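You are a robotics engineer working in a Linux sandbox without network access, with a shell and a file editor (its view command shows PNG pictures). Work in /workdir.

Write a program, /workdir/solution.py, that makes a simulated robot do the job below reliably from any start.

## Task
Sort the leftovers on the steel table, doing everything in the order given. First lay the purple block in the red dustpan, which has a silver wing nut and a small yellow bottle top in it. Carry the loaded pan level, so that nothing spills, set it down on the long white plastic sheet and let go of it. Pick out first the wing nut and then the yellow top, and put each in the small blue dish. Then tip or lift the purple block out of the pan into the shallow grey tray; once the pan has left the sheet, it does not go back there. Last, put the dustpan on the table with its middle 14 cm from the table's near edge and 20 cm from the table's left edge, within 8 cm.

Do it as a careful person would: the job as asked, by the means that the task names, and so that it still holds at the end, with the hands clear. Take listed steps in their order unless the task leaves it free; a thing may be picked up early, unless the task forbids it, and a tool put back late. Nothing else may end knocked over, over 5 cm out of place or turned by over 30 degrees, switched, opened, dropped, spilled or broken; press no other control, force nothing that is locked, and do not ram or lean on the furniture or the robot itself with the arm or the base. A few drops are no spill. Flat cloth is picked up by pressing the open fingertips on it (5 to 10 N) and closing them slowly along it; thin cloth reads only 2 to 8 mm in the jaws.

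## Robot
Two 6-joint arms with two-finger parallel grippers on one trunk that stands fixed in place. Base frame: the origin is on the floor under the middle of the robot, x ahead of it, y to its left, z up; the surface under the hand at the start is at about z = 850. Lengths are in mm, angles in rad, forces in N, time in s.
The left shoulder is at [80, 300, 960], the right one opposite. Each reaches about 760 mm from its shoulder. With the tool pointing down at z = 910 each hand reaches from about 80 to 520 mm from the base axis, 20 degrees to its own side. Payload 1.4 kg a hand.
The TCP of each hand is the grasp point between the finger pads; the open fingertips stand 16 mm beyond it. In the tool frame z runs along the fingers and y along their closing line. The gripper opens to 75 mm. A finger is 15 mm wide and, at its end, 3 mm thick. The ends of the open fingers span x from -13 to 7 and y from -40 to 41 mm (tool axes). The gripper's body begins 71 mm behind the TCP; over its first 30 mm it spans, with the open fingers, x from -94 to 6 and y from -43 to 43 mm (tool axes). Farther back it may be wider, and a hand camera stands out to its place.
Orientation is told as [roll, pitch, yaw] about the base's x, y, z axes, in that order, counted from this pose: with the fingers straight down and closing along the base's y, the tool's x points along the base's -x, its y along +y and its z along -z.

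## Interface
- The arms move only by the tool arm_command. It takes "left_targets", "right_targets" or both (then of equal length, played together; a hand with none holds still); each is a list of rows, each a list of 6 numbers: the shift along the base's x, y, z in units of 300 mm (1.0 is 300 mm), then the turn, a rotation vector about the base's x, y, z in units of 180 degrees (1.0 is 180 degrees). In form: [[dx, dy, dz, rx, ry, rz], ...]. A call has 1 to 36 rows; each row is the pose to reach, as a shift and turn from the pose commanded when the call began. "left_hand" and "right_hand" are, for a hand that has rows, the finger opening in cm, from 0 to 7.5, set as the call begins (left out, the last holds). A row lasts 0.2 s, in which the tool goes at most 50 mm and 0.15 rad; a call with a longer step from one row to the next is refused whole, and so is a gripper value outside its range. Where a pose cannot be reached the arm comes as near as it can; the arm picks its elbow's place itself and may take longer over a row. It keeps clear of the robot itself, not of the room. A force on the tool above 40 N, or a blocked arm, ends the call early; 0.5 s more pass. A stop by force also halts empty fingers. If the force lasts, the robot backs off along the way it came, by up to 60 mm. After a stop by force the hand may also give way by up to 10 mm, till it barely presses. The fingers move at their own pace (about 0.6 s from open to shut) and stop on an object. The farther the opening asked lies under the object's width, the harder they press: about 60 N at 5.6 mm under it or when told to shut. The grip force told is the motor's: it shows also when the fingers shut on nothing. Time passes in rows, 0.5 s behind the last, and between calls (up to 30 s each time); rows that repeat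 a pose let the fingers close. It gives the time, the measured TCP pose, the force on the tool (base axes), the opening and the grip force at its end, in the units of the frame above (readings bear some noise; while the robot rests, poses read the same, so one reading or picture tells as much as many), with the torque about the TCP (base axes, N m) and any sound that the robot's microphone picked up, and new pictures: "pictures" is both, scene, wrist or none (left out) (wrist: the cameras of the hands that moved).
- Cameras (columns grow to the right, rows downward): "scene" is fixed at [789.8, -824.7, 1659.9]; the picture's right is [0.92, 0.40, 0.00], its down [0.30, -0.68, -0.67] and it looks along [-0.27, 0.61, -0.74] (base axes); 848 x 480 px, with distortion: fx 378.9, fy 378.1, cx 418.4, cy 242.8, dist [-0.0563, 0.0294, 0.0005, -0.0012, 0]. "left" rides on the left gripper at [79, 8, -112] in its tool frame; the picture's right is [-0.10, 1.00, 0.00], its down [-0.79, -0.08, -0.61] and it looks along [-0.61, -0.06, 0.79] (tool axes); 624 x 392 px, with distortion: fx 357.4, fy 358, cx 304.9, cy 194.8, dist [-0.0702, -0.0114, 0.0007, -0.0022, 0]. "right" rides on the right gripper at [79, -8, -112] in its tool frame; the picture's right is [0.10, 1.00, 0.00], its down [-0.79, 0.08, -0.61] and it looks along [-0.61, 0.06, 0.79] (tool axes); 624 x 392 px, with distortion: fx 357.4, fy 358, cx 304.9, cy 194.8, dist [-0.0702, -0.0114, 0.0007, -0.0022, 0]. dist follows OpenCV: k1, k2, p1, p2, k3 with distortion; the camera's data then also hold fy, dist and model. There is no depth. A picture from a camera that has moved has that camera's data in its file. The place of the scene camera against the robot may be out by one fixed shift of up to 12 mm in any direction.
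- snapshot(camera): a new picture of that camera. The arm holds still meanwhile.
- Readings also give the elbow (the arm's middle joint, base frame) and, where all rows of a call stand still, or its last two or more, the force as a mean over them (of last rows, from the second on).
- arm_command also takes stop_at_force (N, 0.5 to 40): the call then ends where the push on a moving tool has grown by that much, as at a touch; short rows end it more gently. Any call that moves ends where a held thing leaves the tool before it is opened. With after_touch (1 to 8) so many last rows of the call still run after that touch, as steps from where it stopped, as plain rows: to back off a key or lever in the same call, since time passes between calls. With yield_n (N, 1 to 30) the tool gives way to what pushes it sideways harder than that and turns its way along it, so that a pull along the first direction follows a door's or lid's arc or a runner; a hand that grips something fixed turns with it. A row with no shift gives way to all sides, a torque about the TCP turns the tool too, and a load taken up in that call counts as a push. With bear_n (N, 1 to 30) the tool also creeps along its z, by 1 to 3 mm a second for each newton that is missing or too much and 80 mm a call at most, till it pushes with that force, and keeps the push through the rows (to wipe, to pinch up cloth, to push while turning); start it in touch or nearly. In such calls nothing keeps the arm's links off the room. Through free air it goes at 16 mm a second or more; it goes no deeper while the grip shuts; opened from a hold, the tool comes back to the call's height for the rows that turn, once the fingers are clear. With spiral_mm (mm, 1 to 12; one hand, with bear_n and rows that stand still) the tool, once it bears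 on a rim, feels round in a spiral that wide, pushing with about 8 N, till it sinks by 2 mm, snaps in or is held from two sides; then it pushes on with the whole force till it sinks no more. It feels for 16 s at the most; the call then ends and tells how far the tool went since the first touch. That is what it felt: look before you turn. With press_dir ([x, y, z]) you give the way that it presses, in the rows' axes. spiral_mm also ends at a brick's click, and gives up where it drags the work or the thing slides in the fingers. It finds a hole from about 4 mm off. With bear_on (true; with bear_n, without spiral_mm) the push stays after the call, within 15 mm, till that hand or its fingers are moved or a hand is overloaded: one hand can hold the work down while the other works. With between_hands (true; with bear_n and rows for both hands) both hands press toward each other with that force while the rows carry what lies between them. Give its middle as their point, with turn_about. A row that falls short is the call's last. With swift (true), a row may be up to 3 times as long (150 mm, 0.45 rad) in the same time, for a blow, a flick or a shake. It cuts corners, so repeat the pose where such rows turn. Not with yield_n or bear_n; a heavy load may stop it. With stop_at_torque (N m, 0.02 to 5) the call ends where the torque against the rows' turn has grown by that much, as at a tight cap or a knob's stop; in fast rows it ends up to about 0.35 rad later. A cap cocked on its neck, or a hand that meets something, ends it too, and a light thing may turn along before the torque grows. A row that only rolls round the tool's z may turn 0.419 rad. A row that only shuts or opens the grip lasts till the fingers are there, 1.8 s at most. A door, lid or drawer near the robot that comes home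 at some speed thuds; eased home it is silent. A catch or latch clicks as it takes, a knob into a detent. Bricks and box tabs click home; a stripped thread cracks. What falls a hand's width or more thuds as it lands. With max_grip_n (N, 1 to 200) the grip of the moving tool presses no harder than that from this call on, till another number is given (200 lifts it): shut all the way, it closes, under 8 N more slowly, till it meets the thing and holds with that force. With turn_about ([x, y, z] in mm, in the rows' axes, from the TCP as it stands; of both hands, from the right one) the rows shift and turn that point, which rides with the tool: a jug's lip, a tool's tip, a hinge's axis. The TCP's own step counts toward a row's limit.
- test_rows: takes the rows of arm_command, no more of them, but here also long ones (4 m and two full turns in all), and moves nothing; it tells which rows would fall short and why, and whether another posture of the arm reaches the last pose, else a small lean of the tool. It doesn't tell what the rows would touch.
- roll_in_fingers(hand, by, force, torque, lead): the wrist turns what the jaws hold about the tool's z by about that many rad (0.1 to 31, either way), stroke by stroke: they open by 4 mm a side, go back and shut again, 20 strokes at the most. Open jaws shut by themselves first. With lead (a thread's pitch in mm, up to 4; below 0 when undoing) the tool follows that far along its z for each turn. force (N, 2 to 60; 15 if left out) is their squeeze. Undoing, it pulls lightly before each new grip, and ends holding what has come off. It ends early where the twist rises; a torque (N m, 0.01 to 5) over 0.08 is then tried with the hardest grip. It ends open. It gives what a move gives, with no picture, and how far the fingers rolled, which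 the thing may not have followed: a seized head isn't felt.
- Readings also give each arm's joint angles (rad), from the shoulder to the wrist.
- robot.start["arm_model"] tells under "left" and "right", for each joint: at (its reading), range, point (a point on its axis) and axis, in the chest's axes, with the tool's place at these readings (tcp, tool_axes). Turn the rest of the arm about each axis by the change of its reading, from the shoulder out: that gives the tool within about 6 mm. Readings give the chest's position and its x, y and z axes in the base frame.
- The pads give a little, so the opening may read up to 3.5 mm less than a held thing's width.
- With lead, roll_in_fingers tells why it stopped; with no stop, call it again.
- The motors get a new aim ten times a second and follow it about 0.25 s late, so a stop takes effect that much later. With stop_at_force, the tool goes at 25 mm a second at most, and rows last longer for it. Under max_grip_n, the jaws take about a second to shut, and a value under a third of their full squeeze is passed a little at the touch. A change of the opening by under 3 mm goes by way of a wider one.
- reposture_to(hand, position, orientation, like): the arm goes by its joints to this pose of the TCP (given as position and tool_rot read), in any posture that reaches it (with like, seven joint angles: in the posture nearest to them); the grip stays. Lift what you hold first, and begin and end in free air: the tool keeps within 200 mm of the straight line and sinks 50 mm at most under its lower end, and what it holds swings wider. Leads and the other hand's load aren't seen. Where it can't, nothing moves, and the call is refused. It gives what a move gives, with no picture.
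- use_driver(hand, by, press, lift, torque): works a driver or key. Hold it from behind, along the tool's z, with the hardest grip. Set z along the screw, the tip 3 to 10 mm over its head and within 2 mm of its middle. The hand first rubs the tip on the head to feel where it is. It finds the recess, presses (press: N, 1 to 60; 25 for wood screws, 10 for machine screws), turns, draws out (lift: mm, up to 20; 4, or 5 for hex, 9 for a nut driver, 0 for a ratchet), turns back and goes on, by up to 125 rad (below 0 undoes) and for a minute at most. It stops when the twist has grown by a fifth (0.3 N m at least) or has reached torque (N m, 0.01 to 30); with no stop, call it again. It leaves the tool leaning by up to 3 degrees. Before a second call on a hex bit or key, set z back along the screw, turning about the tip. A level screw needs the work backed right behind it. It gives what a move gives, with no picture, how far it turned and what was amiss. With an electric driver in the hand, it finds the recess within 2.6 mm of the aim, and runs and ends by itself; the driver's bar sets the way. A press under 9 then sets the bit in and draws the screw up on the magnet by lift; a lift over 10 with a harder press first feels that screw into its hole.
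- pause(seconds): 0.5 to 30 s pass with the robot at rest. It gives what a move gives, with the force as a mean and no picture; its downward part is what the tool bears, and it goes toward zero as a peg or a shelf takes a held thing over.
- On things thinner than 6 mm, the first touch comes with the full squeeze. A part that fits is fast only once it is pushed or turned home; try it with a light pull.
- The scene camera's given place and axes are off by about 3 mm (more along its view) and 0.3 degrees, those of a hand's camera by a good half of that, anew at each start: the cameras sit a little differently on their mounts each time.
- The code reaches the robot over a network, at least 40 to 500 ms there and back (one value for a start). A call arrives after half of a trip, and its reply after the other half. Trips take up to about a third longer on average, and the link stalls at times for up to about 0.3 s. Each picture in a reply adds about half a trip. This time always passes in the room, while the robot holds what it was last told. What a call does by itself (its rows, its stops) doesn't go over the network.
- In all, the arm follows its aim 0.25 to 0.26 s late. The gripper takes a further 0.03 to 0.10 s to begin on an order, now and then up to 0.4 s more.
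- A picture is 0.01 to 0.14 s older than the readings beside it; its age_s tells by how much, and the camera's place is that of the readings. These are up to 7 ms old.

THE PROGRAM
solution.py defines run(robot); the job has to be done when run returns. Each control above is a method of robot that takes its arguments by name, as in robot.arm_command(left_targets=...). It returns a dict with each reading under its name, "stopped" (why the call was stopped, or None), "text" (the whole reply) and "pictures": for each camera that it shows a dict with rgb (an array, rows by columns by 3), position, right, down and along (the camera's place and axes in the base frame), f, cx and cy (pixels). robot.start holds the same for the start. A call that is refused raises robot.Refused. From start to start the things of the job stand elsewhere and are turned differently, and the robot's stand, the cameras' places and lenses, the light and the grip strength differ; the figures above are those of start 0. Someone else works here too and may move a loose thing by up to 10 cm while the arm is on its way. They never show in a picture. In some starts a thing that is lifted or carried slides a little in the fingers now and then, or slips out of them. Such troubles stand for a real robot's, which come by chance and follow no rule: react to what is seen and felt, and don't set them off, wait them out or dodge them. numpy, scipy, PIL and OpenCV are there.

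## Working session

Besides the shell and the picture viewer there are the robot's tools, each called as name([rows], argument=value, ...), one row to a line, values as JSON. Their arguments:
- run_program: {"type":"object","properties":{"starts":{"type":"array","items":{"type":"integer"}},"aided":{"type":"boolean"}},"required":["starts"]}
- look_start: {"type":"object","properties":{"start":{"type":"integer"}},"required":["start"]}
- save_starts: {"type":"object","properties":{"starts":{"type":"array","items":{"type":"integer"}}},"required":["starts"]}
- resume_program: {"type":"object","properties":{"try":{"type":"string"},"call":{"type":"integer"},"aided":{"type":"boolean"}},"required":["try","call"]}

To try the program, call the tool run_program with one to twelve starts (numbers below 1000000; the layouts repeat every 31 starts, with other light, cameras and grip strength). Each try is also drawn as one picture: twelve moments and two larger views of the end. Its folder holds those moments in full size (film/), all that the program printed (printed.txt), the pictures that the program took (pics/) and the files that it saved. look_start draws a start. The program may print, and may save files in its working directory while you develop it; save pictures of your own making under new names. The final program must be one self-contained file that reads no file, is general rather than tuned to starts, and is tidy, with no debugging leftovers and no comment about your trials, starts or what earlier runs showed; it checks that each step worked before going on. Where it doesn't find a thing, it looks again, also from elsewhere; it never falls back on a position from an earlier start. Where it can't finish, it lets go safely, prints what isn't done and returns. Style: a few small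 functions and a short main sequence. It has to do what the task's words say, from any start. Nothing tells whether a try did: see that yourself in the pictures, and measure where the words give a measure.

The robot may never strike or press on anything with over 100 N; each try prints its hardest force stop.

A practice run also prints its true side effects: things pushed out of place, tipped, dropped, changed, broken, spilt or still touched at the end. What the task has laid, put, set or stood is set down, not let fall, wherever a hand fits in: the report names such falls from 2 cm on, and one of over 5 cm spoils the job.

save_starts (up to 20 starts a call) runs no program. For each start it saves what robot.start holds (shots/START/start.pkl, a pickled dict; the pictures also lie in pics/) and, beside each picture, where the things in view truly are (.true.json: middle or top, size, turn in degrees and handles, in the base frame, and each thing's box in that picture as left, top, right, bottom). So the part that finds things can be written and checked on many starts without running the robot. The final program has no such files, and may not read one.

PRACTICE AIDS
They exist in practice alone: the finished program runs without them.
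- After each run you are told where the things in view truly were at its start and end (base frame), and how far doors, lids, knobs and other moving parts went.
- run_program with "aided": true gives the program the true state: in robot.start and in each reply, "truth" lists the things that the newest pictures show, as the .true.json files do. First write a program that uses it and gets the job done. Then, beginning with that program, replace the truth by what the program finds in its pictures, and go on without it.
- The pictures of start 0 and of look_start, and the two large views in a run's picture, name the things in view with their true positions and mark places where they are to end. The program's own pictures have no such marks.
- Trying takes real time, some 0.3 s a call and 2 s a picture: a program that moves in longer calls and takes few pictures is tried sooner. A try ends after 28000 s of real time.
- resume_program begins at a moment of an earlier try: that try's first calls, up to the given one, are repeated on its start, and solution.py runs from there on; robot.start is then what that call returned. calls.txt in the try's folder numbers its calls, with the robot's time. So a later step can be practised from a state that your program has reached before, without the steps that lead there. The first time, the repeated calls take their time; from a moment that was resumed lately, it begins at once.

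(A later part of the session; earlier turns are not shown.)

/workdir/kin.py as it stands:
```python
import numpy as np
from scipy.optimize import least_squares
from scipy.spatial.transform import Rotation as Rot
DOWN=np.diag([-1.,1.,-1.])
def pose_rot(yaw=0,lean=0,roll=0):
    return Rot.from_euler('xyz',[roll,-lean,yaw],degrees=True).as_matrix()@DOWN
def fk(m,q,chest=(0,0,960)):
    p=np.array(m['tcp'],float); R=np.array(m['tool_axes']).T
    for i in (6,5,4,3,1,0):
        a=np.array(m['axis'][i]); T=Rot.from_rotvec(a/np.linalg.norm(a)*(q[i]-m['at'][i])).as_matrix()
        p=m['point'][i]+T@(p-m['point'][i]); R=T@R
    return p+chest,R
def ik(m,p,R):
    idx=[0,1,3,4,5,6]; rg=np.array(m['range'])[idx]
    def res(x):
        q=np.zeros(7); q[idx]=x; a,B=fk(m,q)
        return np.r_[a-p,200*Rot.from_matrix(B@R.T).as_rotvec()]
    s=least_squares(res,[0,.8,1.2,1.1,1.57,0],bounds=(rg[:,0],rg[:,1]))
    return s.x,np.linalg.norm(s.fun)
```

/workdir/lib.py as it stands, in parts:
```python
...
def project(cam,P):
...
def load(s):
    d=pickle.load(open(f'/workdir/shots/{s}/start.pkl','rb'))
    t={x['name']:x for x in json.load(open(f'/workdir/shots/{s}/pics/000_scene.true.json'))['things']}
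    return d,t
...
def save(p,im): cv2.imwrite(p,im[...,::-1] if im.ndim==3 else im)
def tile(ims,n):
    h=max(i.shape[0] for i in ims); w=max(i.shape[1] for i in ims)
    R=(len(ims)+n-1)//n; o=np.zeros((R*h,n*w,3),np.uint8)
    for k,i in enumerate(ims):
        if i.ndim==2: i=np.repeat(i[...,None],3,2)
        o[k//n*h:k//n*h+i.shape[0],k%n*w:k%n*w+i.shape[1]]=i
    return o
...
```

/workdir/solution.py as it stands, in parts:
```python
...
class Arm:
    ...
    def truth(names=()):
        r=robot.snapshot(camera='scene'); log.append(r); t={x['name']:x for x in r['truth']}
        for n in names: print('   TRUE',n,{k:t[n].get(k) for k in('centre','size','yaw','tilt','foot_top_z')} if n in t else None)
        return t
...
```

View /workdir/runs/005_start24/film.png

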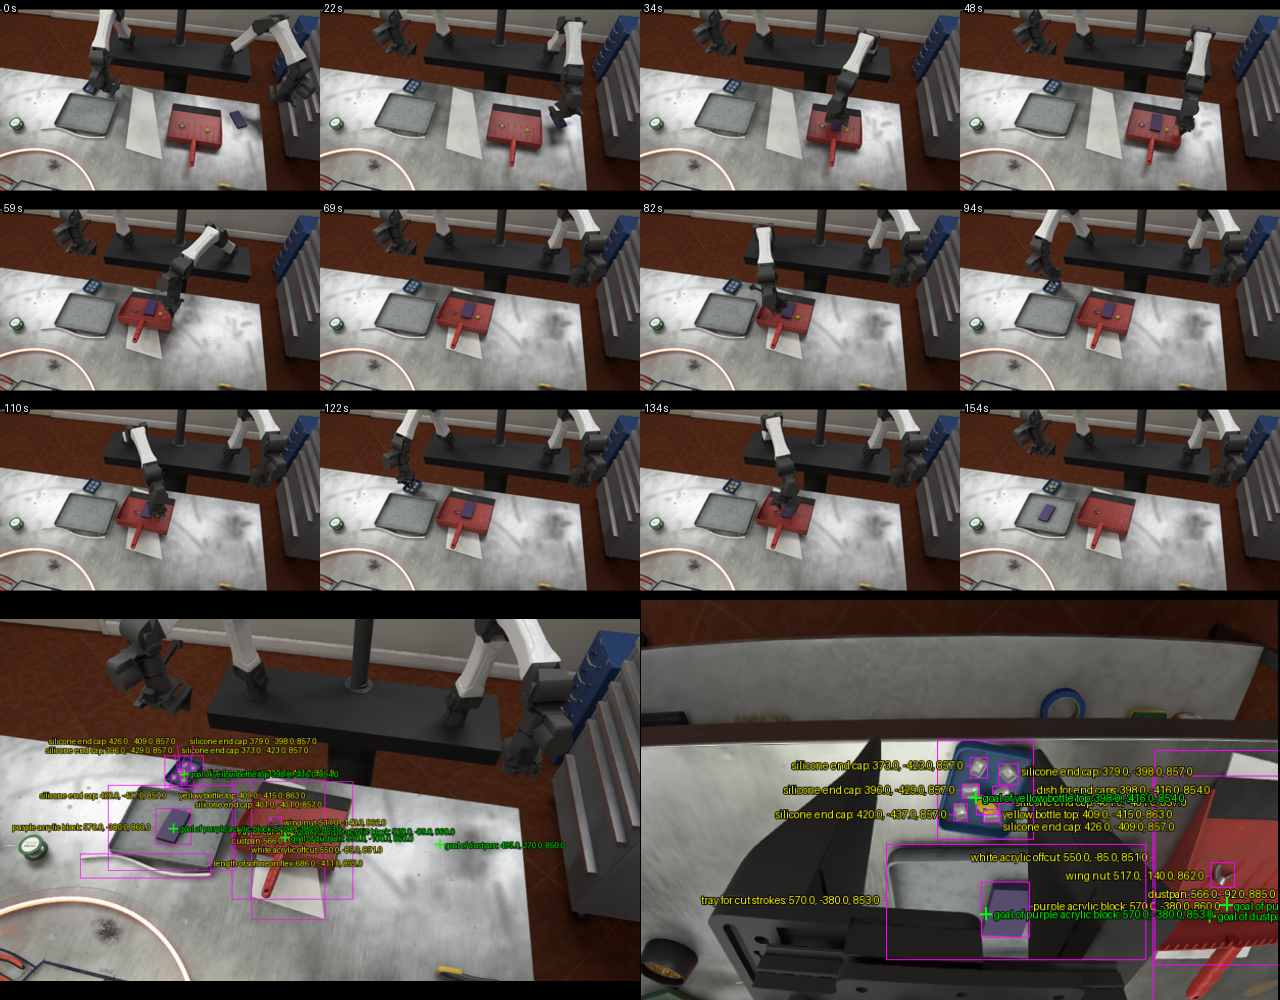

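```bash
cd /workdir; cat kin.py > solution.py; cat >> solution.py <<'E'
def run(robot):
    np.set_printoptions(precision=1,suppress=True)
    s='right'; cmd=[np.array(robot.start[s+'_position']),Rot.from_euler('xyz',robot.start[s+'_tool_rot']).as_matrix()@DOWN]
    def err(r): return np.array(r[s+'_position'])-cmd[0]
    def mv(p,o,step=40,hold=0,n_p=4):
        R=pose_rot(*o); p=np.array(p,float); d=p-cmd[0]; w=Rot.from_matrix(R@cmd[1].T).as_rotvec()
        n=int(max(1,np.ceil(np.linalg.norm(d)/step),np.ceil(np.linalg.norm(w)/.13)))
        rows=[list(np.r_[d/300,w/np.pi]*min(1,(i+1)/n)) for i in range(n+hold)]
        r=robot.arm_command(right_targets=rows); cmd[:]=p,R
        out=[err(r)]
        for i in range(n_p):
            r=robot.pause(seconds=.5) if i<3 else robot.arm_command(right_targets=[[0]*6]*5); out.append(err(r))
        print(p,step,hold,*out,np.degrees(Rot.from_matrix(Rot.from_euler('xyz',r[s+'_tool_rot']).as_matrix()@DOWN@R.T).as_rotvec()))
    for x,y,o in ((526,-151,(65,15)),(560,-100,(0,30)),(400,-300,(20,10))):
        mv([x,y,950],o); mv([x,y,905],o); mv([x,y,885],o,10); mv([x,y,950],o,20); mv([x,y,905],o,10); mv([x,y,885],o,4); mv([x,y,882],o,4); mv([x+3,y,882],o,4); mv([x+3,y+3,882],o,4); mv([x+3,y+3,885],o,4); mv([x,y,950],o,20,5)
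E
```

```text
(no output)
```

run_program(starts=[24])

```text
start 24: the program ran to its end; ended at 207 s after 165 calls; force stops 0; side effects: none; picture: runs/006_start24/film.png
truly, at the start (base frame, mm): purple acrylic block middle [471.0, 355.0, 856.0], turned 27.0 degrees; dustpan middle [598.0, 150.0, 882.0], turned 180.0 degrees; white acrylic offcut middle [550.0, -85.0, 851.0], turned 90.0 degrees; wing nut middle [560.0, 90.0, 863.0], turned 90.0 degrees; dish for end caps top [398.0, -415.0, 854.0], turned 167.0 degrees; yellow bottle top middle [560.0, 210.0, 859.0], turned 90.0 degrees; tray for cut strokes top [570.0, -380.0, 853.0], turned -180.0 degrees; bare back strip of the steel table top [495.0, -500.0, 850.0], turned 90.0 degrees; silicone end cap middle [379.0, -397.0, 857.0], turned -49.0 degrees; silicone end cap middle [402.0, -403.0, 857.0], turned -151.0 degrees; silicone end cap middle [425.0, -408.0, 857.0], turned -178.0 degrees; silicone end cap middle [373.0, -422.0, 857.0], turned -115.0 degrees; silicone end cap middle [396.0, -428.0, 857.0], turned -176.0 degrees; silicone end cap middle [419.0, -433.0, 857.0], turned -88.0 degrees; length of soft neon flex middle [686.0, -411.0, 855.0]
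truly, at the end (base frame, mm): purple acrylic block middle [471.0, 355.0, 856.0], turned 27.0 degrees; dustpan middle [598.0, 150.0, 882.0], turned 180.0 degrees; white acrylic offcut middle [550.0, -85.0, 851.0], turned 90.0 degrees; wing nut middle [560.0, 90.0, 863.0], turned 90.0 degrees; dish for end caps top [398.0, -415.0, 854.0], turned 167.0 degrees; yellow bottle top middle [560.0, 210.0, 859.0], turned 90.0 degrees; tray for cut strokes top [570.0, -380.0, 853.0], turned -180.0 degrees; bare back strip of the steel table top [495.0, -500.0, 850.0], turned 90.0 degrees; silicone end cap middle [379.0, -397.0, 857.0], turned -49.0 degrees; silicone end cap middle [402.0, -403.0, 857.0], turned -151.0 degrees; silicone end cap middle [425.0, -408.0, 857.0], turned -178.0 degrees; silicone end cap middle [373.0, -422.0, 857.0], turned -115.0 degrees; silicone end cap middle [396.0, -428.0, 857.0], turned -176.0 degrees; silicone end cap middle [419.0, -433.0, 857.0], turned -88.0 degrees; length of soft neon flex middle [686.0, -411.0, 855.0]
85.] 10 0 [-0.2  0.4 -0.9] [-0.3  0.2 -1.2] [-0.3  0.2 -1.2] [-0.3  0.2 -1.3] [-0.4  0.2 -1.3] [-0.   0.3  0.1]
[ 560. -100.  950.] 20 0 [-1.3  0.  -0.7] [-1.3  0.  -0.7] [-1.3  0.  -0.7] [-1.3  0.1 -0.6] [-1.3  0.2 -0.6] [0.1 0.2 0.2]
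[ 560. -100.  905.] 10 0 [-1.3 -0.3 -5.6] [-1.1 -0.6 -5.5] [-1.1 -0.6 -5.5] [-1.1 -0.6 -5.4] [-1.1 -0.6 -5.4] [-0.2  0.8  0.1]
[ 560. -100.  885.] 4 0 [ 0.  -0.2  0.3] [ 0.  -0.2  0.2] [ 0.  -0.3  0.2] [ 0.  -0.3  0.1] [-0.1 -0.3  0.1] [-0.   0.3  0.1]
[ 560. -100.  882.] 4 0 [ 0.4 -0.5  0.5] [ 0.3 -0.2  0.6] [ 0.2 -0.2  0.6] [ 0.2 -0.2  0.6] [ 0.2 -0.2  0.5] [0.  0.2 0. ]
[ 563. -100.  882.] 4 0 [-1.7 -1.   0.9] [-1.6 -0.5  1.4] [-1.6 -0.4  1.6] [-1.5 -0.4  1.6] [-1.5 -0.4  1.6] [ 0.2 -0.   0. ]
[563. -97. 882.] 4 0 [-0.2 -1.1  3.3] [-0.2 -1.1  3.4] [-0.1 -1.1  3.4] [-0.1 -1.   3.4] [ 0.  -1.   3.4] [ 0.2 -0.3  0.1]
[563. -97. 885.] 4 0 [ 0.7 -0.8  3.6] [ 0.7 -0.8  3.7] [ 0.7 -0.7  3.7] [ 0.8 -0.7  3.7] [ 0.8 -0.7  3.7] [ 0.3 -0.4  0.1]
[ 560. -100.  950.] 20 5 [ 0.  -1.  -3.5] [ 0.  -1.  -3.4] [ 0.1 -1.  -3.3] [ 0.1 -0.9 -3.3] [ 0.1 -0.9 -3.2] [0.  0.2 0. ]
[ 400. -300.  950.] 40 0 [ 3.9 -1.9 -2.8] [ 3.9 -1.9 -3. ] [ 3.9 -1.9 -3. ] [ 3.8 -1.9 -3. ] [ 3.7 -1.9 -3. ] [-0.3  0.1 -0.3]
[ 400. -300.  905.] 40 0 [ 2.9 -1.   7.1] [ 2.8 -1.3  7.1] [ 2.8 -1.3  7. ] [ 2.7 -1.3  7. ] [ 2.6 -1.3  6.8] [-0.3 -0.8 -0.2]
[ 400. -300.  885.] 10 0 [ 1.3 -1.5  5.3] [ 1.2 -1.5  5.3] [ 1.2 -1.5  5.2] [ 1.1 -1.5  5.2] [ 1.  -1.5  5.1] [-0.3 -0.6 -0.2]
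[ 400. -300.  950.] 20 0 [-0.5 -1.2 -5.2] [-0.4 -1.2 -5.1] [-0.4 -1.2 -5. ] [-0.3 -1.2 -5. ] [-0.3 -1.2 -4.9] [-0.4  0.8 -0.2]
[ 400. -300.  905.] 10 0 [ 0.8 -0.9  4.5] [ 0.8 -0.9  4.4] [ 0.7 -0.9  4.3] [ 0.7 -0.9  4.3] [ 0.6 -0.9  4.2] [-0.3 -0.5 -0.1]
[ 400. -300.  885.] 4 0 [ 1.7 -0.4  4.4] [ 1.7 -0.4  4.3] [ 1.6 -0.4  4.2] [ 1.6 -0.4  4.2] [ 1.5 -0.4  4.1] [-0.3 -0.6 -0.1]
[ 400. -300.  882.] 4 0 [ 1.7 -1.8  5. ] [ 1.3 -1.   4.6] [ 1.3 -1.   4.6] [ 1.2 -1.   4.5] [ 1.2 -1.   4.4] [-0.2 -0.5 -0.2]
[ 403. -300.  882.] 4 0 [-2.4 -0.5  1.4] [-2.4 -0.5  1.5] [-2.3 -0.5  1.5] [-2.3 -0.5  1.5] [-2.2 -0.5  1.5] [-0.2  0.  -0.2]
[ 403. -297.  882.] 4 0 [-2.3 -2.   1.3] [-2.2 -2.   1.4] [-2.1 -2.   1.4] [-2.1 -1.9  1.4] [-2.  -1.9  1.4] [-0.2  0.  -0.2]
[ 403. -297.  885.] 4 0 [-0.8 -1.8 -0.4] [-0.7 -1.7 -0.4] [-0.6 -1.7 -0.4] [-0.6 -1.6 -0.4] [-0.6 -1.6 -0.2] [-0.2 -0.2 -0.1]
[ 400. -300.  950.] 20 5 [-0.2 -0.1 -5.1] [-0.1 -0.2 -5. ] [-0.1 -0.2 -4.9] [-0.1 -0.2 -4.9] [ 0.  -0.2 -4.8] [-0.2  0.8 -0.3]
```

```bash
cd /workdir; head -14 runs/006_start24/printed.txt; sed -n '12,24p;93,125p' runs/005_start24/printed.txt | sed -E "s/ rot (\[[^]]*\]|None)//; s/ None$//; s/'size': \[[^]]*\], //; s/\.0([],])/\1/g; s/ +/ /g; s/ T \[[^]]*\]//" | cut -c1-150
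```

```text
[ 526. -151.  950.] 40 0 [ 0.3 -3.8  3. ] [ 0.7 -3.4  3. ] [ 0.7 -3.3  3. ] [ 0.7 -3.3  3. ] [ 0.7 -3.2  3. ] [-0.3 -0.6 -0.4]
[ 526. -151.  905.] 40 0 [-0.6 -3.4 -6.3] [-0.7 -3.4 -6.4] [-0.7 -3.4 -6.3] [-0.8 -3.3 -6.3] [-0.8 -3.3 -6.3] [-0.7  0.7 -0.3]
[ 526. -151.  885.] 10 0 [-0.1 -3.3 -4.6] [-0.1 -3.2 -4.6] [-0.1 -3.2 -4.6] [-0.2 -3.2 -4.6] [-0.2 -3.2 -4.6] [-0.6  0.5 -0.3]
[ 526. -151.  950.] 20 0 [ 1.7 -2.3  4.2] [ 1.7 -2.2  3.9] [ 1.6 -2.2  3.9] [ 1.6 -2.1  3.8] [ 1.6 -2.   3.8] [-0.3 -0.5 -0.2]
[ 526. -151.  905.] 10 0 [-0.7 -2.5 -7.1] [-0.8 -2.3 -7.1] [-0.8 -2.3 -7.1] [-0.9 -2.3 -7. ] [-0.9 -2.2 -7. ] [-0.8  0.8 -0.2]
[ 526. -151.  885.] 4 0 [-0.8 -2.9 -6.6] [-0.9 -2.7 -6.4] [-0.9 -2.7 -6.3] [-0.9 -2.7 -6.3] [-0.9 -2.7 -6.2] [-0.8  0.8 -0.2]
[ 526. -151.  882.] 4 0 [ 0.2 -1.5 -4. ] [-0.5 -2.2 -5.8] [-0.5 -2.1 -5.8] [-0.5 -2.1 -5.7] [-0.5 -2.1 -5.7] [-0.7  0.6 -0.1]
[ 529. -151.  882.] 4 0 [-0.6 -1.7 -0.1] [-0.6 -1.7 -0.1] [-0.5 -1.7  0. ] [-0.5 -1.7  0. ] [-0.5 -1.6  0. ] [-0.4  0.  -0.1]
[ 529. -148.  882.] 4 0 [ 1.4 -2.7  3.6] [ 1.4 -2.7  3.3] [ 1.4 -2.7  3.3] [ 1.4 -2.6  3.3] [ 1.4 -2.5  3.3] [-0.4 -0.5 -0.1]
[ 529. -148.  885.] 4 0 [-0.1 -2.7  0.5] [-0.1 -2.6  0.4] [-0.1 -2.5  0.5] [-0.1 -2.5  0.5] [ 0.  -2.4  0.6] [-0.4 -0.3 -0. ]
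[ 526. -151.  950.] 20 5 [ 1.1 -0.8  4.7] [ 1.1 -0.8  4.7] [ 1.2 -0.8  4.7] [ 1.2 -0.7  4.7] [ 1.2 -0.7  4.7] [-0.2 -0.6 -0.1]
[ 560. -100.  950.] 40 0 [-0.7 -1.5 -0.4] [-0.9 -0.8  1.4] [-0.9 -0.7  1.5] [-0.9 -0.7  1.5] [-0.8 -0.6  1.5] [0.2 0.  0.2]
[ 560. -100.  905.] 40 0 [1.7 0.7 0.1] [ 0.6  0.3 -1.6] [ 0.6  0.4 -1.7] [ 0.5  0.4 -1.7] [ 0.4  0.4 -1.7] [-0.   0.4  0.1]
[ 560. -100.  885.] 10 0 [-0.2  0.4 -0.9] [-0.3  0.2 -1.2] [-0.3  0.2 -1.2] [-0.3  0.2 -1.3] [-0.4  0.2 -1.3] [-0.   0.3  0.1]
 grip force 0.2
right aim [ 281.7 -450. 997.6] err [ 0.5 -0.1 0.9] F [1, -0.7, 0] gap 74.9
 grip force 0.1
left aim [471. 355. 926.] err [-1.9 -0.5 5.5] F [-5.2, -1, -1.7] gap 74.6
left aim [471. 355. 926.] err [ 1.1 0.1 -0.7] F [-3.6, 0.2, -0.3] gap 74.6
left aim [471. 355. 891.] err [2.1 0.5 3.9] F [-1.7, 0.1, 1.7] gap 74.6
left aim [471. 355. 891.] err [ 0.7 0.4 -1.7] F [-2.4, -0.3, -0.9] gap 74.6
left aim [471. 355. 867.] err [0.9 0.7 2.9] F [0, 0.8, 0.6] gap 74.6
left aim [471. 355. 867.] err [0.6 1. 0.4] F [-0.4, 0.7, 2.1] gap 74.4
left aim [471.6 356. 867.4] err [ 1.7 -1.9 -0.5] F [-1.7, 0.1, 2] gap 49.9
 grip force 49.8
left aim [471. 355. 946.] err [ -5.6 -1.2 -13.5] F [-1, 0.6, -2.8] gap 49.9
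left aim [471. 355. 946.] err [ 0.9 0.7 -3.2] F [-0.2, 0.7, -3.2] gap 49.9
right aim [ 386.3 -412.3 944. ] err [-0.4 -1.1 -0.4] F [1.1, -1.4, -1.5] gap 7.9
 TRUE wing nut {'centre': [517, -141, 862], 'yaw': 56, 'tilt': 114, 'foot_top_z': [852, 872]}
right aim [532. -31. 947.] err [ 0.2 -3.5 9.4] F [-6.1, -4.1, -0.7] gap 40.1
right aim [532. -31. 947.] err [ -0.1 -1.4 -12. ] F [4.1, 1.9, 0.8] gap 40.1
right aim [532. -31. 902.] err [ 0.6 0.3 -3.2] F [7.4, 4.3, 1.5] gap 40.1
right aim [532. -31. 902.] err [0.3 0.2 0.8] F [5.6, 4, 0.1] gap 40.1
right aim [532. -31. 874.] err [0.4 0.4 3. ] F [6.9, 4, 0.6] gap 40.1
right aim [532. -31. 874.] err [0.4 0.4 2.7] F [5.9, 4.6, 1.4] gap 40.1
right aim [532.4 -30.6 876.7] err [-0.1 0.1 0. ] F [-0.2, -0.8, 0.6] gap 17.3
 grip force 18.1
 TRUE yellow bottle top {'centre': [532, -32, 863], 'yaw': 87, 'tilt': 3, 'foot_top_z': [857, 869]}
right aim [532. -31. 947.] err [-0.1 1.2 9. ] F [-8, -5, -3] gap 17.3
right aim [532. -31. 947.] err [-0.8 -0.6 -2.2] F [-1.7, -1.6, 0] gap 17.3
 TRUE yellow bottle top {'centre': [530, -33, 931], 'yaw': 87, 'tilt': 3, 'foot_top_z': [925, 937]}
 TRUE dustpan {'centre': [566, -93, 885], 'yaw': 176, 'tilt': 0, 'foot_top_z': [853, 917]}
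right aim [ 409.7 -417.7 944. ] err [-2. -0.6 -5.7] F [-2.2, 1.7, -1.3] gap 17.3
right aim [ 409.7 -417.7 944. ] err [-0.7 0.6 -2.5] F [-1.9, 1.4, -1.9] gap 17.3
right aim [ 409.7 -417.7 899. ] err [ 4.2 -0.9 9. ] F [-0.4, 0.8, 1.5] gap 17.3
right aim [ 409.7 -417.7 899. ] err [-0.5 0.4 -1. ] F [-2.1, 0.9, 0.8] gap 17.3
right aim [ 409.7 -417.7 879. ] err [ 0. -0. 1.] F [-1.9, 1.5, 1.4] gap 17.3
right aim [ 409.7 -417.7 879. ] err [ 0.3 0.2 -0.4] F [-0.2, 1, 1.7] gap 17.3
 TRUE yellow bottle top {'centre': [409, -415, 866], 'yaw': 87, 'tilt': 3, 'foot_top_z': [860, 873]}
right aim [ 410. -417.5 878.6] err [-0.3 -0.2 -0.2] F [-0.5, 0.8, 0.9] gap 25.2
 grip force 0.1
right aim [ 409.7 -417.7 944. ] err [-1.4 0.5 -8. ] F [-0.4, 0.7, -1.2] gap 25.2
right aim [ 409.7 -417.7 944. ] err [-0.7 0.5 -1.9] F [0.5, 0.4, -1.5] gap 25.2
 TRUE yellow bottle top {'centre': [409, -415, 863], 'yaw': 83, 'tilt': 25, 'foot_top_z': [853, 873]}
right aim [500. -85. 953.] err [-0.3 -1.4 9.2] F [-6.2, -3.3, -1.9] gap 74.6
right aim [500. -85. 953.] err [2.9 0.4 4.9] F [0.3, -0.9, 1.8] gap 74.6
right aim [500. -85. 898.] err [ 0.6 -0.3 -0.4] F [0.5, 1.2, 3] gap 74.6
right aim [500. -85. 898.] err [-1.3 -0.1 -4.5] F [1.9, 1.1, 1.9] gap 74.6
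right aim [500. -85. 874.] err [1.3 1.6 4.6] F [0.2, 0.3, 2] gap 74.6
right aim [500. -85. 874.] err [1. 1.1 2.6] F [3.6, 2.3, 5.9] gap 74.6
```

```bash
cd /workdir; cat kin.py > solution.py; cat >> solution.py <<'E'
import pickle
def run(robot):
    rng=np.random.default_rng(1); log=[]; S=('left','right')
    cmd={s:[np.array(robot.start[s+'_position']),Rot.from_euler('xyz',robot.start[s+'_tool_rot']).as_matrix()@DOWN] for s in S}
    for k in range(22):
        D={}
        for s,sg in zip(S,(1,-1)):
            while True:
                p=rng.uniform([380,150,950],[560,400,1000])*[1,sg,1]; R=pose_rot(-sg*rng.uniform(-30,50),rng.uniform(12,35),rng.uniform(-10,10))
                if k==0: p=np.array([380,350*sg,1000.])
                q,e=ik(robot.start['arm_model'][s],p,R)
                if e<.1 and q[2]>.7 and q[3]<1.35: break
            D[s]=np.r_[(p-cmd[s][0])/300,Rot.from_matrix(R@cmd[s][1].T).as_rotvec()/np.pi]; 
            q0=ik(robot.start['arm_model'][s],p-D[s][:3]*100,Rot.from_rotvec(-D[s][3:]*np.pi/3).as_matrix()@R)[0]
            cmd[s]=[p,R,q,q0]
        r=robot.arm_command(**{s+'_targets':[list(D[s]*(i+1)/12) for i in range(12)] for s in S})
        log.append((dict(cmd),r))
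    pickle.dump(log,open('log.pkl','wb'))
E
```

```text
(no output)
```

run_program(starts=[1,2,5,24,55], aided=true)

```text
start 1: the program ran to its end; ended at 71 s after 22 calls; force stops 0; side effects: none; picture: runs/007_start1/film.png
truly, at the start (base frame, mm): purple acrylic block middle [408.0, 333.0, 856.0], turned -179.0 degrees; dustpan middle [598.0, 150.0, 882.0], turned 180.0 degrees; white acrylic offcut middle [550.0, -85.0, 851.0], turned 90.0 degrees; wing nut middle [560.0, 90.0, 863.0], turned 90.0 degrees; dish for end caps top [398.0, -414.0, 854.0], turned -47.0 degrees; yellow bottle top middle [560.0, 210.0, 859.0], turned 90.0 degrees; tray for cut strokes top [570.0, -380.0, 853.0], turned -180.0 degrees; bare back strip of the steel table top [495.0, -500.0, 850.0], turned 90.0 degrees; silicone end cap middle [390.0, -387.0, 857.0], turned 58.0 degrees; silicone end cap middle [407.0, -404.0, 857.0], turned -30.0 degrees; silicone end cap middle [371.0, -405.0, 857.0], turned -31.0 degrees; silicone end cap middle [388.0, -422.0, 857.0], turned -4.0 degrees; silicone end cap middle [423.0, -422.0, 857.0], turned 31.0 degrees; silicone end cap middle [404.0, -440.0, 857.0], turned 98.0 degrees; length of soft neon flex middle [686.0, -411.0, 855.0]; spring clamp middle [818.0, 349.0, 862.0], turned 95.0 degrees
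truly, at the end (base frame, mm): purple acrylic block middle [408.0, 333.0, 856.0], turned -179.0 degrees; dustpan middle [598.0, 150.0, 882.0], turned 180.0 degrees; white acrylic offcut middle [550.0, -85.0, 851.0], turned 90.0 degrees; wing nut middle [560.0, 90.0, 863.0], turned 90.0 degrees; dish for end caps top [398.0, -414.0, 854.0], turned -47.0 degrees; yellow bottle top middle [560.0, 210.0, 859.0], turned 90.0 degrees; tray for cut strokes top [570.0, -380.0, 853.0], turned -180.0 degrees; bare back strip of the steel table top [495.0, -500.0, 850.0], turned 90.0 degrees; silicone end cap middle [390.0, -387.0, 857.0], turned 58.0 degrees; silicone end cap middle [407.0, -404.0, 857.0], turned -30.0 degrees; silicone end cap middle [423.0, -422.0, 857.0], turned 31.0 degrees; silicone end cap middle [371.0, -405.0, 857.0], turned -31.0 degrees; silicone end cap middle [388.0, -422.0, 857.0], turned -4.0 degrees; silicone end cap middle [404.0, -440.0, 857.0], turned 98.0 degrees; length of soft neon flex middle [686.0, -411.0, 855.0]; spring clamp middle [818.0, 349.0, 862.0], turned 95.0 degrees

start 2: the program ran to its end; ended at 73 s after 22 calls; force stops 0; side effects: none; picture: runs/007_start2/film.png
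truly, at the start (base frame, mm): purple acrylic block middle [505.0, 325.0, 856.0], turned -177.0 degrees; dustpan middle [598.0, 150.0, 882.0], turned 180.0 degrees; white acrylic offcut middle [550.0, -85.0, 851.0], turned 90.0 degrees; wing nut middle [560.0, 90.0, 863.0], turned 90.0 degrees; dish for end caps top [398.0, -269.0, 854.0], turned -57.0 degrees; yellow bottle top middle [560.0, 210.0, 859.0], turned 90.0 degrees; tray for cut strokes top [570.0, -380.0, 853.0], turned -180.0 degrees; bare back strip of the steel table top [495.0, -500.0, 850.0], turned 90.0 degrees; silicone end cap middle [400.0, -295.0, 857.0], turned 87.0 degrees; silicone end cap middle [387.0, -275.0, 857.0], turned -14.0 degrees; silicone end cap middle [421.0, -281.0, 857.0], turned 21.0 degrees; silicone end cap middle [408.0, -261.0, 857.0], turned -40.0 degrees; silicone end cap middle [373.0, -255.0, 857.0], turned -42.0 degrees; silicone end cap middle [395.0, -241.0, 857.0], turned 48.0 degrees; length of soft neon flex middle [686.0, -411.0, 855.0]
truly, at the end (base frame, mm): purple acrylic block middle [505.0, 325.0, 856.0], turned -177.0 degrees; dustpan middle [598.0, 150.0, 882.0], turned 180.0 degrees; white acrylic offcut middle [550.0, -85.0, 851.0], turned 90.0 degrees; wing nut middle [560.0, 90.0, 863.0], turned 90.0 degrees; dish for end caps top [398.0, -269.0, 854.0], turned -57.0 degrees; yellow bottle top middle [560.0, 210.0, 859.0], turned 90.0 degrees; tray for cut strokes top [570.0, -380.0, 853.0], turned -180.0 degrees; bare back strip of the steel table top [495.0, -500.0, 850.0], turned 90.0 degrees; silicone end cap middle [408.0, -261.0, 857.0], turned -40.0 degrees; silicone end cap middle [421.0, -281.0, 857.0], turned 21.0 degrees;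 silicone end cap middle [395.0, -241.0, 857.0], turned 48.0 degrees; silicone end cap middle [387.0, -275.0, 857.0], turned -14.0 degrees; silicone end cap middle [400.0, -295.0, 857.0], turned 87.0 degrees; silicone end cap middle [373.0, -255.0, 857.0], turned -42.0 degrees; length of soft neon flex middle [686.0, -411.0, 855.0]; spring clamp middle [818.0, 349.0, 862.0], turned 95.0 degrees

start 5: the program ran to its end; ended at 68 s after 22 calls; force stops 0; side effects: none; picture: runs/007_start5/film.png
truly, at the start (base frame, mm): purple acrylic block middle [531.0, 384.0, 856.0], turned -8.0 degrees; dustpan middle [648.0, 200.0, 882.0], turned 180.0 degrees; white acrylic offcut middle [600.0, -35.0, 851.0], turned 90.0 degrees; wing nut middle [610.0, 140.0, 863.0], turned 90.0 degrees; dish for end caps top [443.0, -348.0, 854.0], turned 176.0 degrees; yellow bottle top middle [610.0, 260.0, 859.0], turned 90.0 degrees; tray for cut strokes top [620.0, -330.0, 853.0], turned -180.0 degrees; bare back strip of the steel table top [545.0, -450.0, 850.0], turned 90.0 degrees; silicone end cap middle [421.0, -334.0, 857.0], turned -39.0 degrees; silicone end cap middle [445.0, -335.0, 857.0], turned -141.0 degrees; silicone end cap middle [419.0, -359.0, 857.0], turned -106.0 degrees; silicone end cap middle [443.0, -361.0, 857.0], turned -167.0 degrees; silicone end cap middle [469.0, -337.0, 857.0], turned -168.0 degrees; silicone end cap middle [467.0, -363.0, 857.0], turned -79.0 degrees; length of soft neon flex middle [736.0, -361.0, 855.0]
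truly, at the end (base frame, mm): purple acrylic block middle [531.0, 384.0, 856.0], turned -8.0 degrees; dustpan middle [648.0, 200.0, 882.0], turned 180.0 degrees; white acrylic offcut middle [600.0, -35.0, 851.0], turned 90.0 degrees; dish for end caps top [443.0, -348.0, 854.0], turned 176.0 degrees; yellow bottle top middle [610.0, 260.0, 859.0], turned 90.0 degrees; tray for cut strokes top [620.0, -330.0, 853.0], turned -180.0 degrees; bare back strip of the steel table top [545.0, -450.0, 850.0], turned 90.0 degrees; silicone end cap middle [469.0, -337.0, 857.0], turned -168.0 degrees; silicone end cap middle [445.0, -335.0, 857.0], turned -141.0 degrees; silicone end cap middle [421.0, -334.0, 857.0], turned -39.0 degrees; silicone end cap middle [467.0, -363.0, 857.0], turned -79.0 degrees; silicone end cap middle [443.0, -361.0, 857.0], turned -167.0 degrees; silicone end cap middle [419.0, -359.0, 857.0], turned -106.0 degrees; length of soft neon flex middle [736.0, -361.0, 855.0]

start 24: the program ran to its end; ended at 67 s after 22 calls; force stops 0; side effects: none; picture: runs/007_start24/film.png
truly, at the start (base frame, mm): purple acrylic block middle [471.0, 355.0, 856.0], turned 27.0 degrees; dustpan middle [598.0, 150.0, 882.0], turned 180.0 degrees; white acrylic offcut middle [550.0, -85.0, 851.0], turned 90.0 degrees; wing nut middle [560.0, 90.0, 863.0], turned 90.0 degrees; dish for end caps top [398.0, -415.0, 854.0], turned 167.0 degrees; yellow bottle top middle [560.0, 210.0, 859.0], turned 90.0 degrees; tray for cut strokes top [570.0, -380.0, 853.0], turned -180.0 degrees; bare back strip of the steel table top [495.0, -500.0, 850.0], turned 90.0 degrees; silicone end cap middle [379.0, -397.0, 857.0], turned -49.0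 degrees; silicone end cap middle [402.0, -403.0, 857.0], turned -151.0 degrees; silicone end cap middle [425.0, -408.0, 857.0], turned -178.0 degrees; silicone end cap middle [373.0, -422.0, 857.0], turned -115.0 degrees; silicone end cap middle [396.0, -428.0, 857.0], turned -176.0 degrees; silicone end cap middle [419.0, -433.0, 857.0], turned -88.0 degrees; length of soft neon flex middle [686.0, -411.0, 855.0]
truly, at the end (base frame, mm): purple acrylic block middle [471.0, 355.0, 856.0], turned 27.0 degrees; dustpan middle [598.0, 150.0, 882.0], turned 180.0 degrees; white acrylic offcut middle [550.0, -85.0, 851.0], turned 90.0 degrees; wing nut middle [560.0, 90.0, 863.0], turned 90.0 degrees; dish for end caps top [398.0, -415.0, 854.0], turned 167.0 degrees; yellow bottle top middle [560.0, 210.0, 859.0], turned 90.0 degrees; tray for cut strokes top [570.0, -380.0, 853.0], turned -180.0 degrees; bare back strip of the steel table top [495.0, -500.0, 850.0], turned 90.0 degrees; silicone end cap middle [425.0, -408.0, 857.0], turned -178.0 degrees; silicone end cap middle [402.0, -403.0, 857.0], turned -151.0 degrees; silicone end cap middle [379.0, -397.0, 857.0], turned -49.0 degrees; silicone end cap middle [419.0, -433.0, 857.0], turned -88.0 degrees; silicone end cap middle [396.0, -428.0, 857.0], turned -176.0 degrees; silicone end cap middle [373.0, -422.0, 857.0], turned -115.0 degrees; length of soft neon flex middle [686.0, -411.0, 855.0]; spring clamp middle [818.0, 349.0, 862.0], turned 95.0 degrees

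start 55: the program ran to its end; ended at 66 s after 22 calls; force stops 0; side effects: none; picture: runs/007_start55/film.png
truly, at the start (base frame, mm): purple acrylic block middle [471.0, 355.0, 856.0], turned 27.0 degrees; dustpan middle [598.0, 150.0, 882.0], turned 180.0 degrees; white acrylic offcut middle [550.0, -85.0, 851.0], turned 90.0 degrees; wing nut middle [560.0, 90.0, 863.0], turned 90.0 degrees; dish for end caps top [398.0, -415.0, 854.0], turned 167.0 degrees; yellow bottle top middle [560.0, 210.0, 859.0], turned 90.0 degrees; tray for cut strokes top [570.0, -380.0, 853.0], turned -180.0 degrees; bare back strip of the steel table top [495.0, -500.0, 850.0], turned 90.0 degrees; silicone end cap middle [379.0, -397.0, 857.0], turned -49.0 degrees; silicone end cap middle [402.0, -403.0, 857.0], turned -151.0 degrees; silicone end cap middle [425.0, -408.0, 857.0], turned -178.0 degrees; silicone end cap middle [373.0, -422.0, 857.0], turned -115.0 degrees; silicone end cap middle [396.0, -428.0, 857.0], turned -176.0 degrees; silicone end cap middle [419.0, -433.0, 857.0], turned -88.0 degrees; length of soft neon flex middle [686.0, -411.0, 855.0]
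truly, at the end (base frame, mm): purple acrylic block middle [471.0, 355.0, 856.0], turned 27.0 degrees; dustpan middle [598.0, 150.0, 882.0], turned 180.0 degrees; white acrylic offcut middle [550.0, -85.0, 851.0], turned 90.0 degrees; wing nut middle [560.0, 90.0, 863.0], turned 90.0 degrees; dish for end caps top [398.0, -415.0, 854.0], turned 167.0 degrees; yellow bottle top middle [560.0, 210.0, 859.0], turned 90.0 degrees; tray for cut strokes top [570.0, -380.0, 853.0], turned -180.0 degrees; bare back strip of the steel table top [495.0, -500.0, 850.0], turned 90.0 degrees; silicone end cap middle [425.0, -408.0, 857.0], turned -178.0 degrees; silicone end cap middle [402.0, -403.0, 857.0], turned -151.0 degrees; silicone end cap middle [379.0, -397.0, 857.0], turned -49.0 degrees; silicone end cap middle [419.0, -433.0, 857.0], turned -88.0 degrees; silicone end cap middle [396.0, -428.0, 857.0], turned -176.0 degrees; silicone end cap middle [373.0, -422.0, 857.0], turned -115.0 degrees; length of soft neon flex middle [686.0, -411.0, 855.0]; spring clamp middle [818.0, 349.0, 862.0], turned 95.0 degrees
```

```bash
cd /workdir; python3 -c "
from lib import *
np.set_printoptions(precision=1,suppress=True,linewidth=200)
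for n in (1,2,5,24,55):
  log=pickle.load(open(f'runs/007_start{n}/log.pkl','rb'))
  print(n,sum('reach' in r['text'] for c,r in log))
  for s in('left','right'):
    E=np.array([c[s][2]-np.array(r[s+'_joint angles'])[[0,1,3,4,5,6]] for c,r in log])*1000
    S=np.array([np.clip((c[s][2]-c[s][3])/.01,-1,1) for c,r in log])
    o=[]
    for j in range(6):
        A=np.c_[S[:,j],np.ones(len(S))]; x=np.linalg.lstsq(A,E[:,j],rcond=None)[0]; o.append([*x,np.std(A@x-E[:,j])])
    o=np.array(o); print('  ',s,'d',o[:,0],'g',o[:,1],'sd',o[:,2])
"
```

```text
1 0
   left d [4.2 9.7 6.6 4.7 6.4 6.8] g [-0.1  0.1 -1.8  0.3 -0.6 -0.7] sd [2.  3.5 5.  3.4 2.9 2.4]
   right d [ 3.3 11.2  7.9  6.2  6.4  4.9] g [-0.1  0.9 -4.6  0.5 -0.5 -0.3] sd [1.3 4.9 7.4 4.3 2.2 1.7]
2 0
   left d [ 3.8 10.2  6.4  5.3  6.1  5.1] g [ 0.3 -1.1  0.8 -1.4 -0.6  0.1] sd [2.  3.2 5.1 3.2 2.7 2.1]
   right d [ 3.2 11.2  8.3  7.1  7.2  6. ] g [ 0.  -1.6 -1.1 -1.   0.9 -1.1] sd [1.9 5.  5.1 4.1 2.5 2.8]
5 0
   left d [2.9 9.9 7.5 4.7 6.  5.2] g [ 0.3 -0.3 -0.  -0.9 -0.3  1. ] sd [1.8 2.5 3.6 3.8 2.  2.7]
   right d [ 2.7 11.   7.8  7.8  4.9  4.7] g [ 0.6  0.  -4.4  2.   1.2  0.6] sd [1.1 3.  4.4 3.7 1.8 2.2]
24 0
   left d [ 3.1 11.1  9.3  7.6  6.6  7.4] g [-0.1  0.8 -2.8  0.4 -1.2 -0. ] sd [1.6 2.8 4.3 4.4 2.3 2.8]
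   right d [ 3.7 11.3  8.3  5.2  6.7  4.8] g [ 0.7 -1.  -1.5  1.   1.3  1.9] sd [1.6 4.4 6.9 4.6 3.1 2.7]
55 0
   left d [ 3.  11.5  8.   4.7  6.4  6.4] g [ 0.1  1.9 -4.3  2.1 -0.4  0.1] sd [1.6 4.3 7.  6.3 1.7 2.3]
   right d [ 3.5 10.7  7.5  4.7  5.8  4.4] g [-0.5 -2.4 -0.2 -1.   0.9  0.9] sd [2.7 4.8 7.1 6.2 2.3 3.1]
```

```bash
cd /workdir
cat > /tmp/g.py <<'E'
import sys; sys.path.insert(0,'/workdir')
from lib import *
from kin import *
log=pickle.load(open('runs/005_start24/log.pkl','rb'))
def hulls(gap):
    g=gap/2; H=[]
    for s in(1,-1):
        H.append([(x,s*(g+y),z) for x,y,z in [(7,0,16),(7,2,16),(3,0,16),(-13,0,5),(-13,3,5),(-12,9,-22),(-70,0,-68),(-70,12,-68),(-20,0,-68),(-20,36,-58),(-20,0,-58)]])
    H.append([(x,y,z) for x in(-20,-94) for y in(-55,55) for z in(-71,-100)])
    return H
ims=[]
for l in log[:6]:
    s=list(l['pictures'])[0]; c=l['pictures'][s]; im=np.clip(255*(c['rgb']/255.)**.6,0,255).astype(np.uint8)
    R=Rot.from_euler('xyz',l[s+'_tool_rot']).as_matrix()@DOWN; p=np.array(l[s+'_position'])
    g=l[s+'_finger_gap']/2
    for P in [(0,0,0),(0,g,0),(0,-g,0),(7,g,16),(7,-g,16)]:
        u=project(c,(p+R@np.array(P))[None])[0]; cv2.circle(im,tuple(np.round(u).astype(int)),2,(0,255,0),-1)
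    for x in range(0,624,50): cv2.line(im,(x,0),(x,6),(255,255,0))
    ims.append(im)
save('/tmp/m.png',tile(ims,2))
E
python3 /tmp/g.py
```

```text
(no output)
```

View /tmp/m.png

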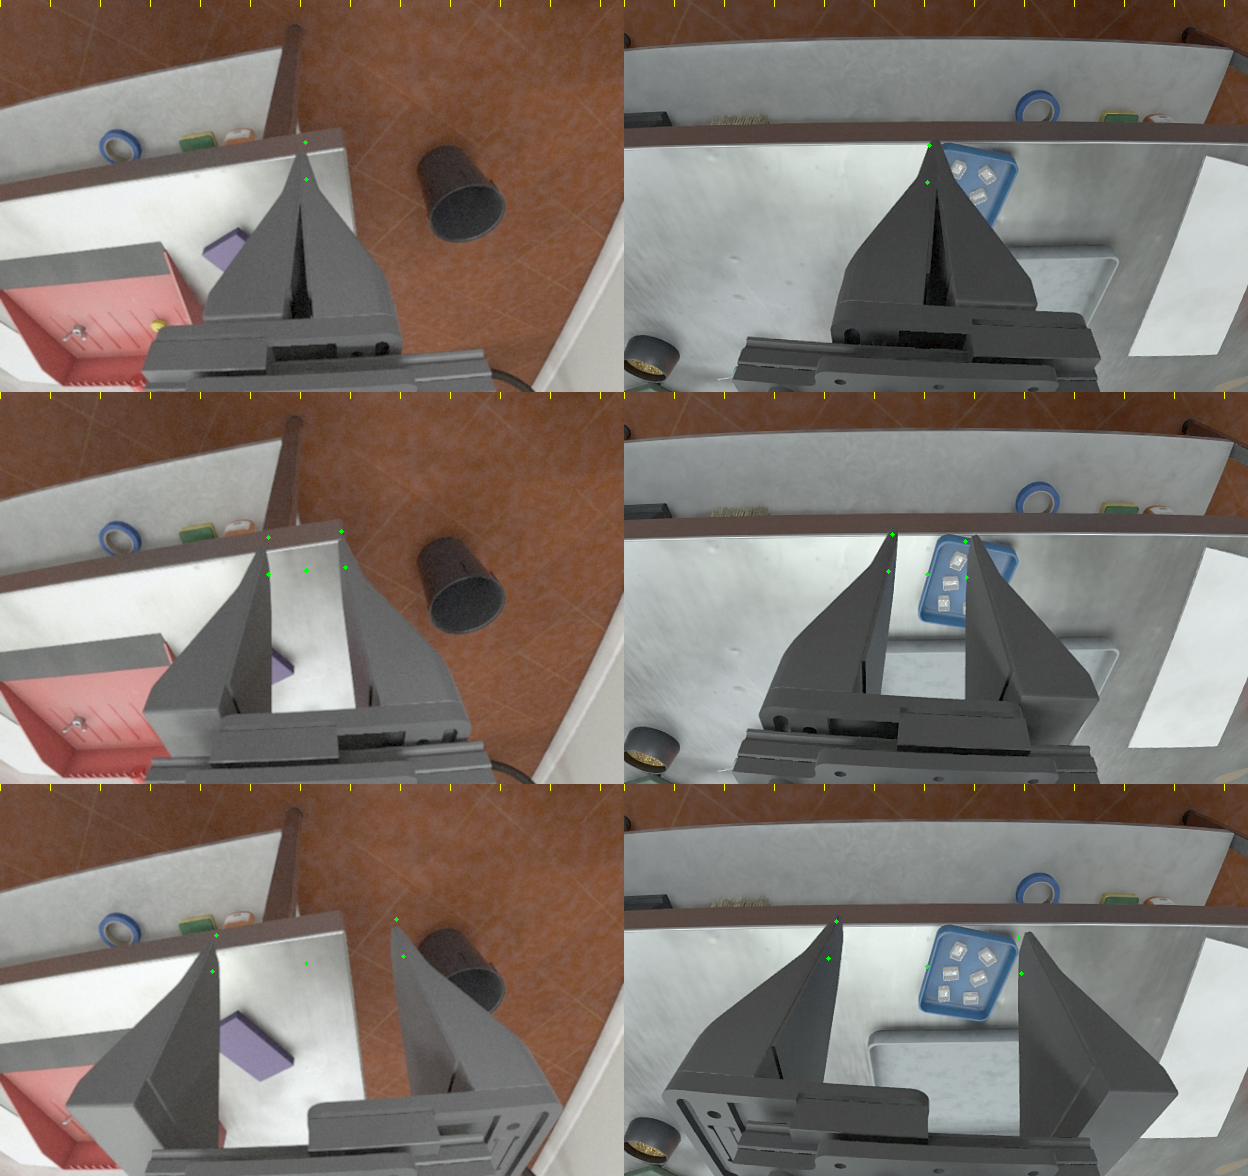

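```bash
cd /workdir; cat > /tmp/g2.py <<'E'
import sys; sys.path.insert(0,'/workdir')
from lib import *
from kin import *
np.set_printoptions(precision=1,suppress=True,linewidth=200)
log=pickle.load(open('runs/005_start24/log.pkl','rb'))
V=[]
for l in log[:6]:
    s=list(l['pictures'])[0]; V.append((l['pictures'][s],Rot.from_euler('xyz',l[s+'_tool_rot']).as_matrix()@DOWN,np.array(l[s+'_position']),l[s+'_finger_gap']/2))
# (view, finger sign, montage px)
obs={'tip':[(0,1,301,151),(2,-1,264,546),(2,1,340,539),(4,-1,214,943),(4,1,394,926),(1,1,937,140),(3,-1,896,530),(3,1,972,536),(5,-1,840,916),(5,1,1026,932)],
'outA':[(0,-1,206,308),(2,-1,146,707),(4,-1,68,1097),(1,1,1037,300),(3,1,1099,696),(5,1,1178,1091)],
'kneeB':[(0,1,383,283),(2,1,450,668),(4,1,527,1048),(1,-1,846,268),(3,-1,783,653),(5,-1,700,1035)],
'baseB':[(0,1,401,340),(2,1,470,722),(4,1,561,1102),(1,-1,831,328),(3,-1,759,712),(5,-1,664,1092)],
'rack':[(0,1,160,325),(2,1,215,714),(4,1,311,1103),(1,-1,1083,313),(3,-1,1023,703),(5,-1,925,1090)],
'railA':[(0,0,484,350),(2,0,483,742),(1,0,748,338)][:2],'railB':[(2,0,152,760),(4,0,152,1151)]}
def res(x):
    r=[]
    for i,(k,o) in enumerate(obs.items()):
        for v,s,a,b in o:
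            c,R,p,g=V[v]; P=x[6+3*i:9+3*i].copy()
            if s: P[1]=s*(P[1]+g)
            r+=list(project(c,(p+R@(P+x[3*(v%2):3*(v%2)+3]))[None])[0]-[a-624*(v%2),b-392*(v//2)])
        r+=list(1e-2*(x[6+3*i:9+3*i]-[0,0,-70]))
    return np.r_[r,x[:6]/2]
x=np.r_[np.zeros(6),np.tile([0,0,-40.],len(obs))]; s=least_squares(res,x); print(s.x[:6],np.std(s.fun))
for i,k in enumerate(obs): print(k,s.x[6+3*i:9+3*i])
for n in range(0,12):
    d,t=load(n)
    for s in('left','right'):
        c=d['pictures'][s]; R=Rot.from_euler('xyz',d[s+'_tool_rot']).as_matrix()@DOWN
        print(R.T@(c['position']-d[s+'_position']),100*R.T@c['along'],c['f'],c['cx'],c['cy'],end=' | ')
    print(c['rgb'].shape,d['pictures']['scene']['rgb'].shape)
E
python3 /tmp/g2.py
```

```text
[-2.9 -1.6 -0.5  2.8  2.1  0.6] 1.7084021468036368
tip [ 6.6  0.5 15.5]
outA [  9.7  22.9 -61.7]
kneeB [  6.8  23.  -52.8]
baseB [  6.1  23.7 -68.9]
rack [  8.1 -34.5 -63.9]
railA [ 11.9  38.  -77. ]
railB [-54.3 -67.7 -43. ]
[  78.4    7.6 -113. ] [-60.9  -6.   79.1] 357.4 304.9 194.8 | [  79.3   -8.4 -112.2] [-60.9   6.   79.1] 357.4 304.9 194.8 | (392, 624, 3) (480, 848, 3)
[  79.4    7.9 -112.9] [-60.9  -6.2  79. ] 357.4 304.9 194.8 | [  78.4   -7.3 -112. ] [-61.    5.8  79. ] 357.4 304.9 194.8 | (392, 624, 3) (480, 848, 3)
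[  78.     8.1 -113.1] [-60.9  -6.1  79.1] 357.4 304.9 194.8 | [  79.    -8.4 -112.1] [-60.9   5.8  79.1] 357.4 304.9 194.8 | (392, 624, 3) (480, 848, 3)
[  78.4    7.3 -112.8] [-60.9  -6.2  79.1] 357.4 304.9 194.8 | [  79.7   -8.1 -112.2] [-60.9   5.8  79.1] 357.4 304.9 194.8 | (392, 624, 3) (480, 848, 3)
[  79.5    8.2 -112.8] [-61.1  -6.   79. ] 357.4 304.9 194.8 | [  78.6   -7.6 -112. ] [-61.1   6.   79. ] 357.4 304.9 194.8 | (392, 624, 3) (480, 848, 3)
[  79.3    7.3 -113.1] [-60.9  -6.   79.1] 357.4 304.9 194.8 | [  79.2   -7.  -111.8] [-61.   6.  79.] 357.4 304.9 194.8 | (392, 624, 3) (480, 848, 3)
[  78.9    8.5 -112.5] [-61.   -6.1  79. ] 357.4 304.9 194.8 | [  78.6   -7.9 -112. ] [-60.9   5.9  79.1] 357.4 304.9 194.8 | (392, 624, 3) (480, 848, 3)
[  78.8    7.1 -112.9] [-60.9  -5.9  79.1] 357.4 304.9 194.8 | [  79.6   -7.5 -112.1] [-60.9   5.9  79.1] 357.4 304.9 194.8 | (392, 624, 3) (480, 848, 3)
[  79.4    7.5 -113. ] [-60.9  -6.1  79.1] 357.4 304.9 194.8 | [  78.9   -7.1 -111.9] [-61.    5.8  79. ] 357.4 304.9 194.8 | (392, 624, 3) (480, 848, 3)
[  79.3    7.8 -113.1] [-60.9  -5.9  79.1] 357.4 304.9 194.8 | [  78.5   -6.9 -112.1] [-60.9   5.9  79.1] 357.4 304.9 194.8 | (392, 624, 3) (480, 848, 3)
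[  79.1    7.2 -113. ] [-60.8  -6.1  79.1] 357.4 304.9 194.8 | [  79.3   -6.8 -111.8] [-60.9   5.8  79.1] 357.4 304.9 194.8 | (392, 624, 3) (480, 848, 3)
[  79.4    7.7 -113. ] [-61.1  -5.9  79. ] 357.4 304.9 194.8 | [  78.8   -7.2 -112.1] [-61.   6.  79.] 357.4 304.9 194.8 | (392, 624, 3) (480, 848, 3)
```

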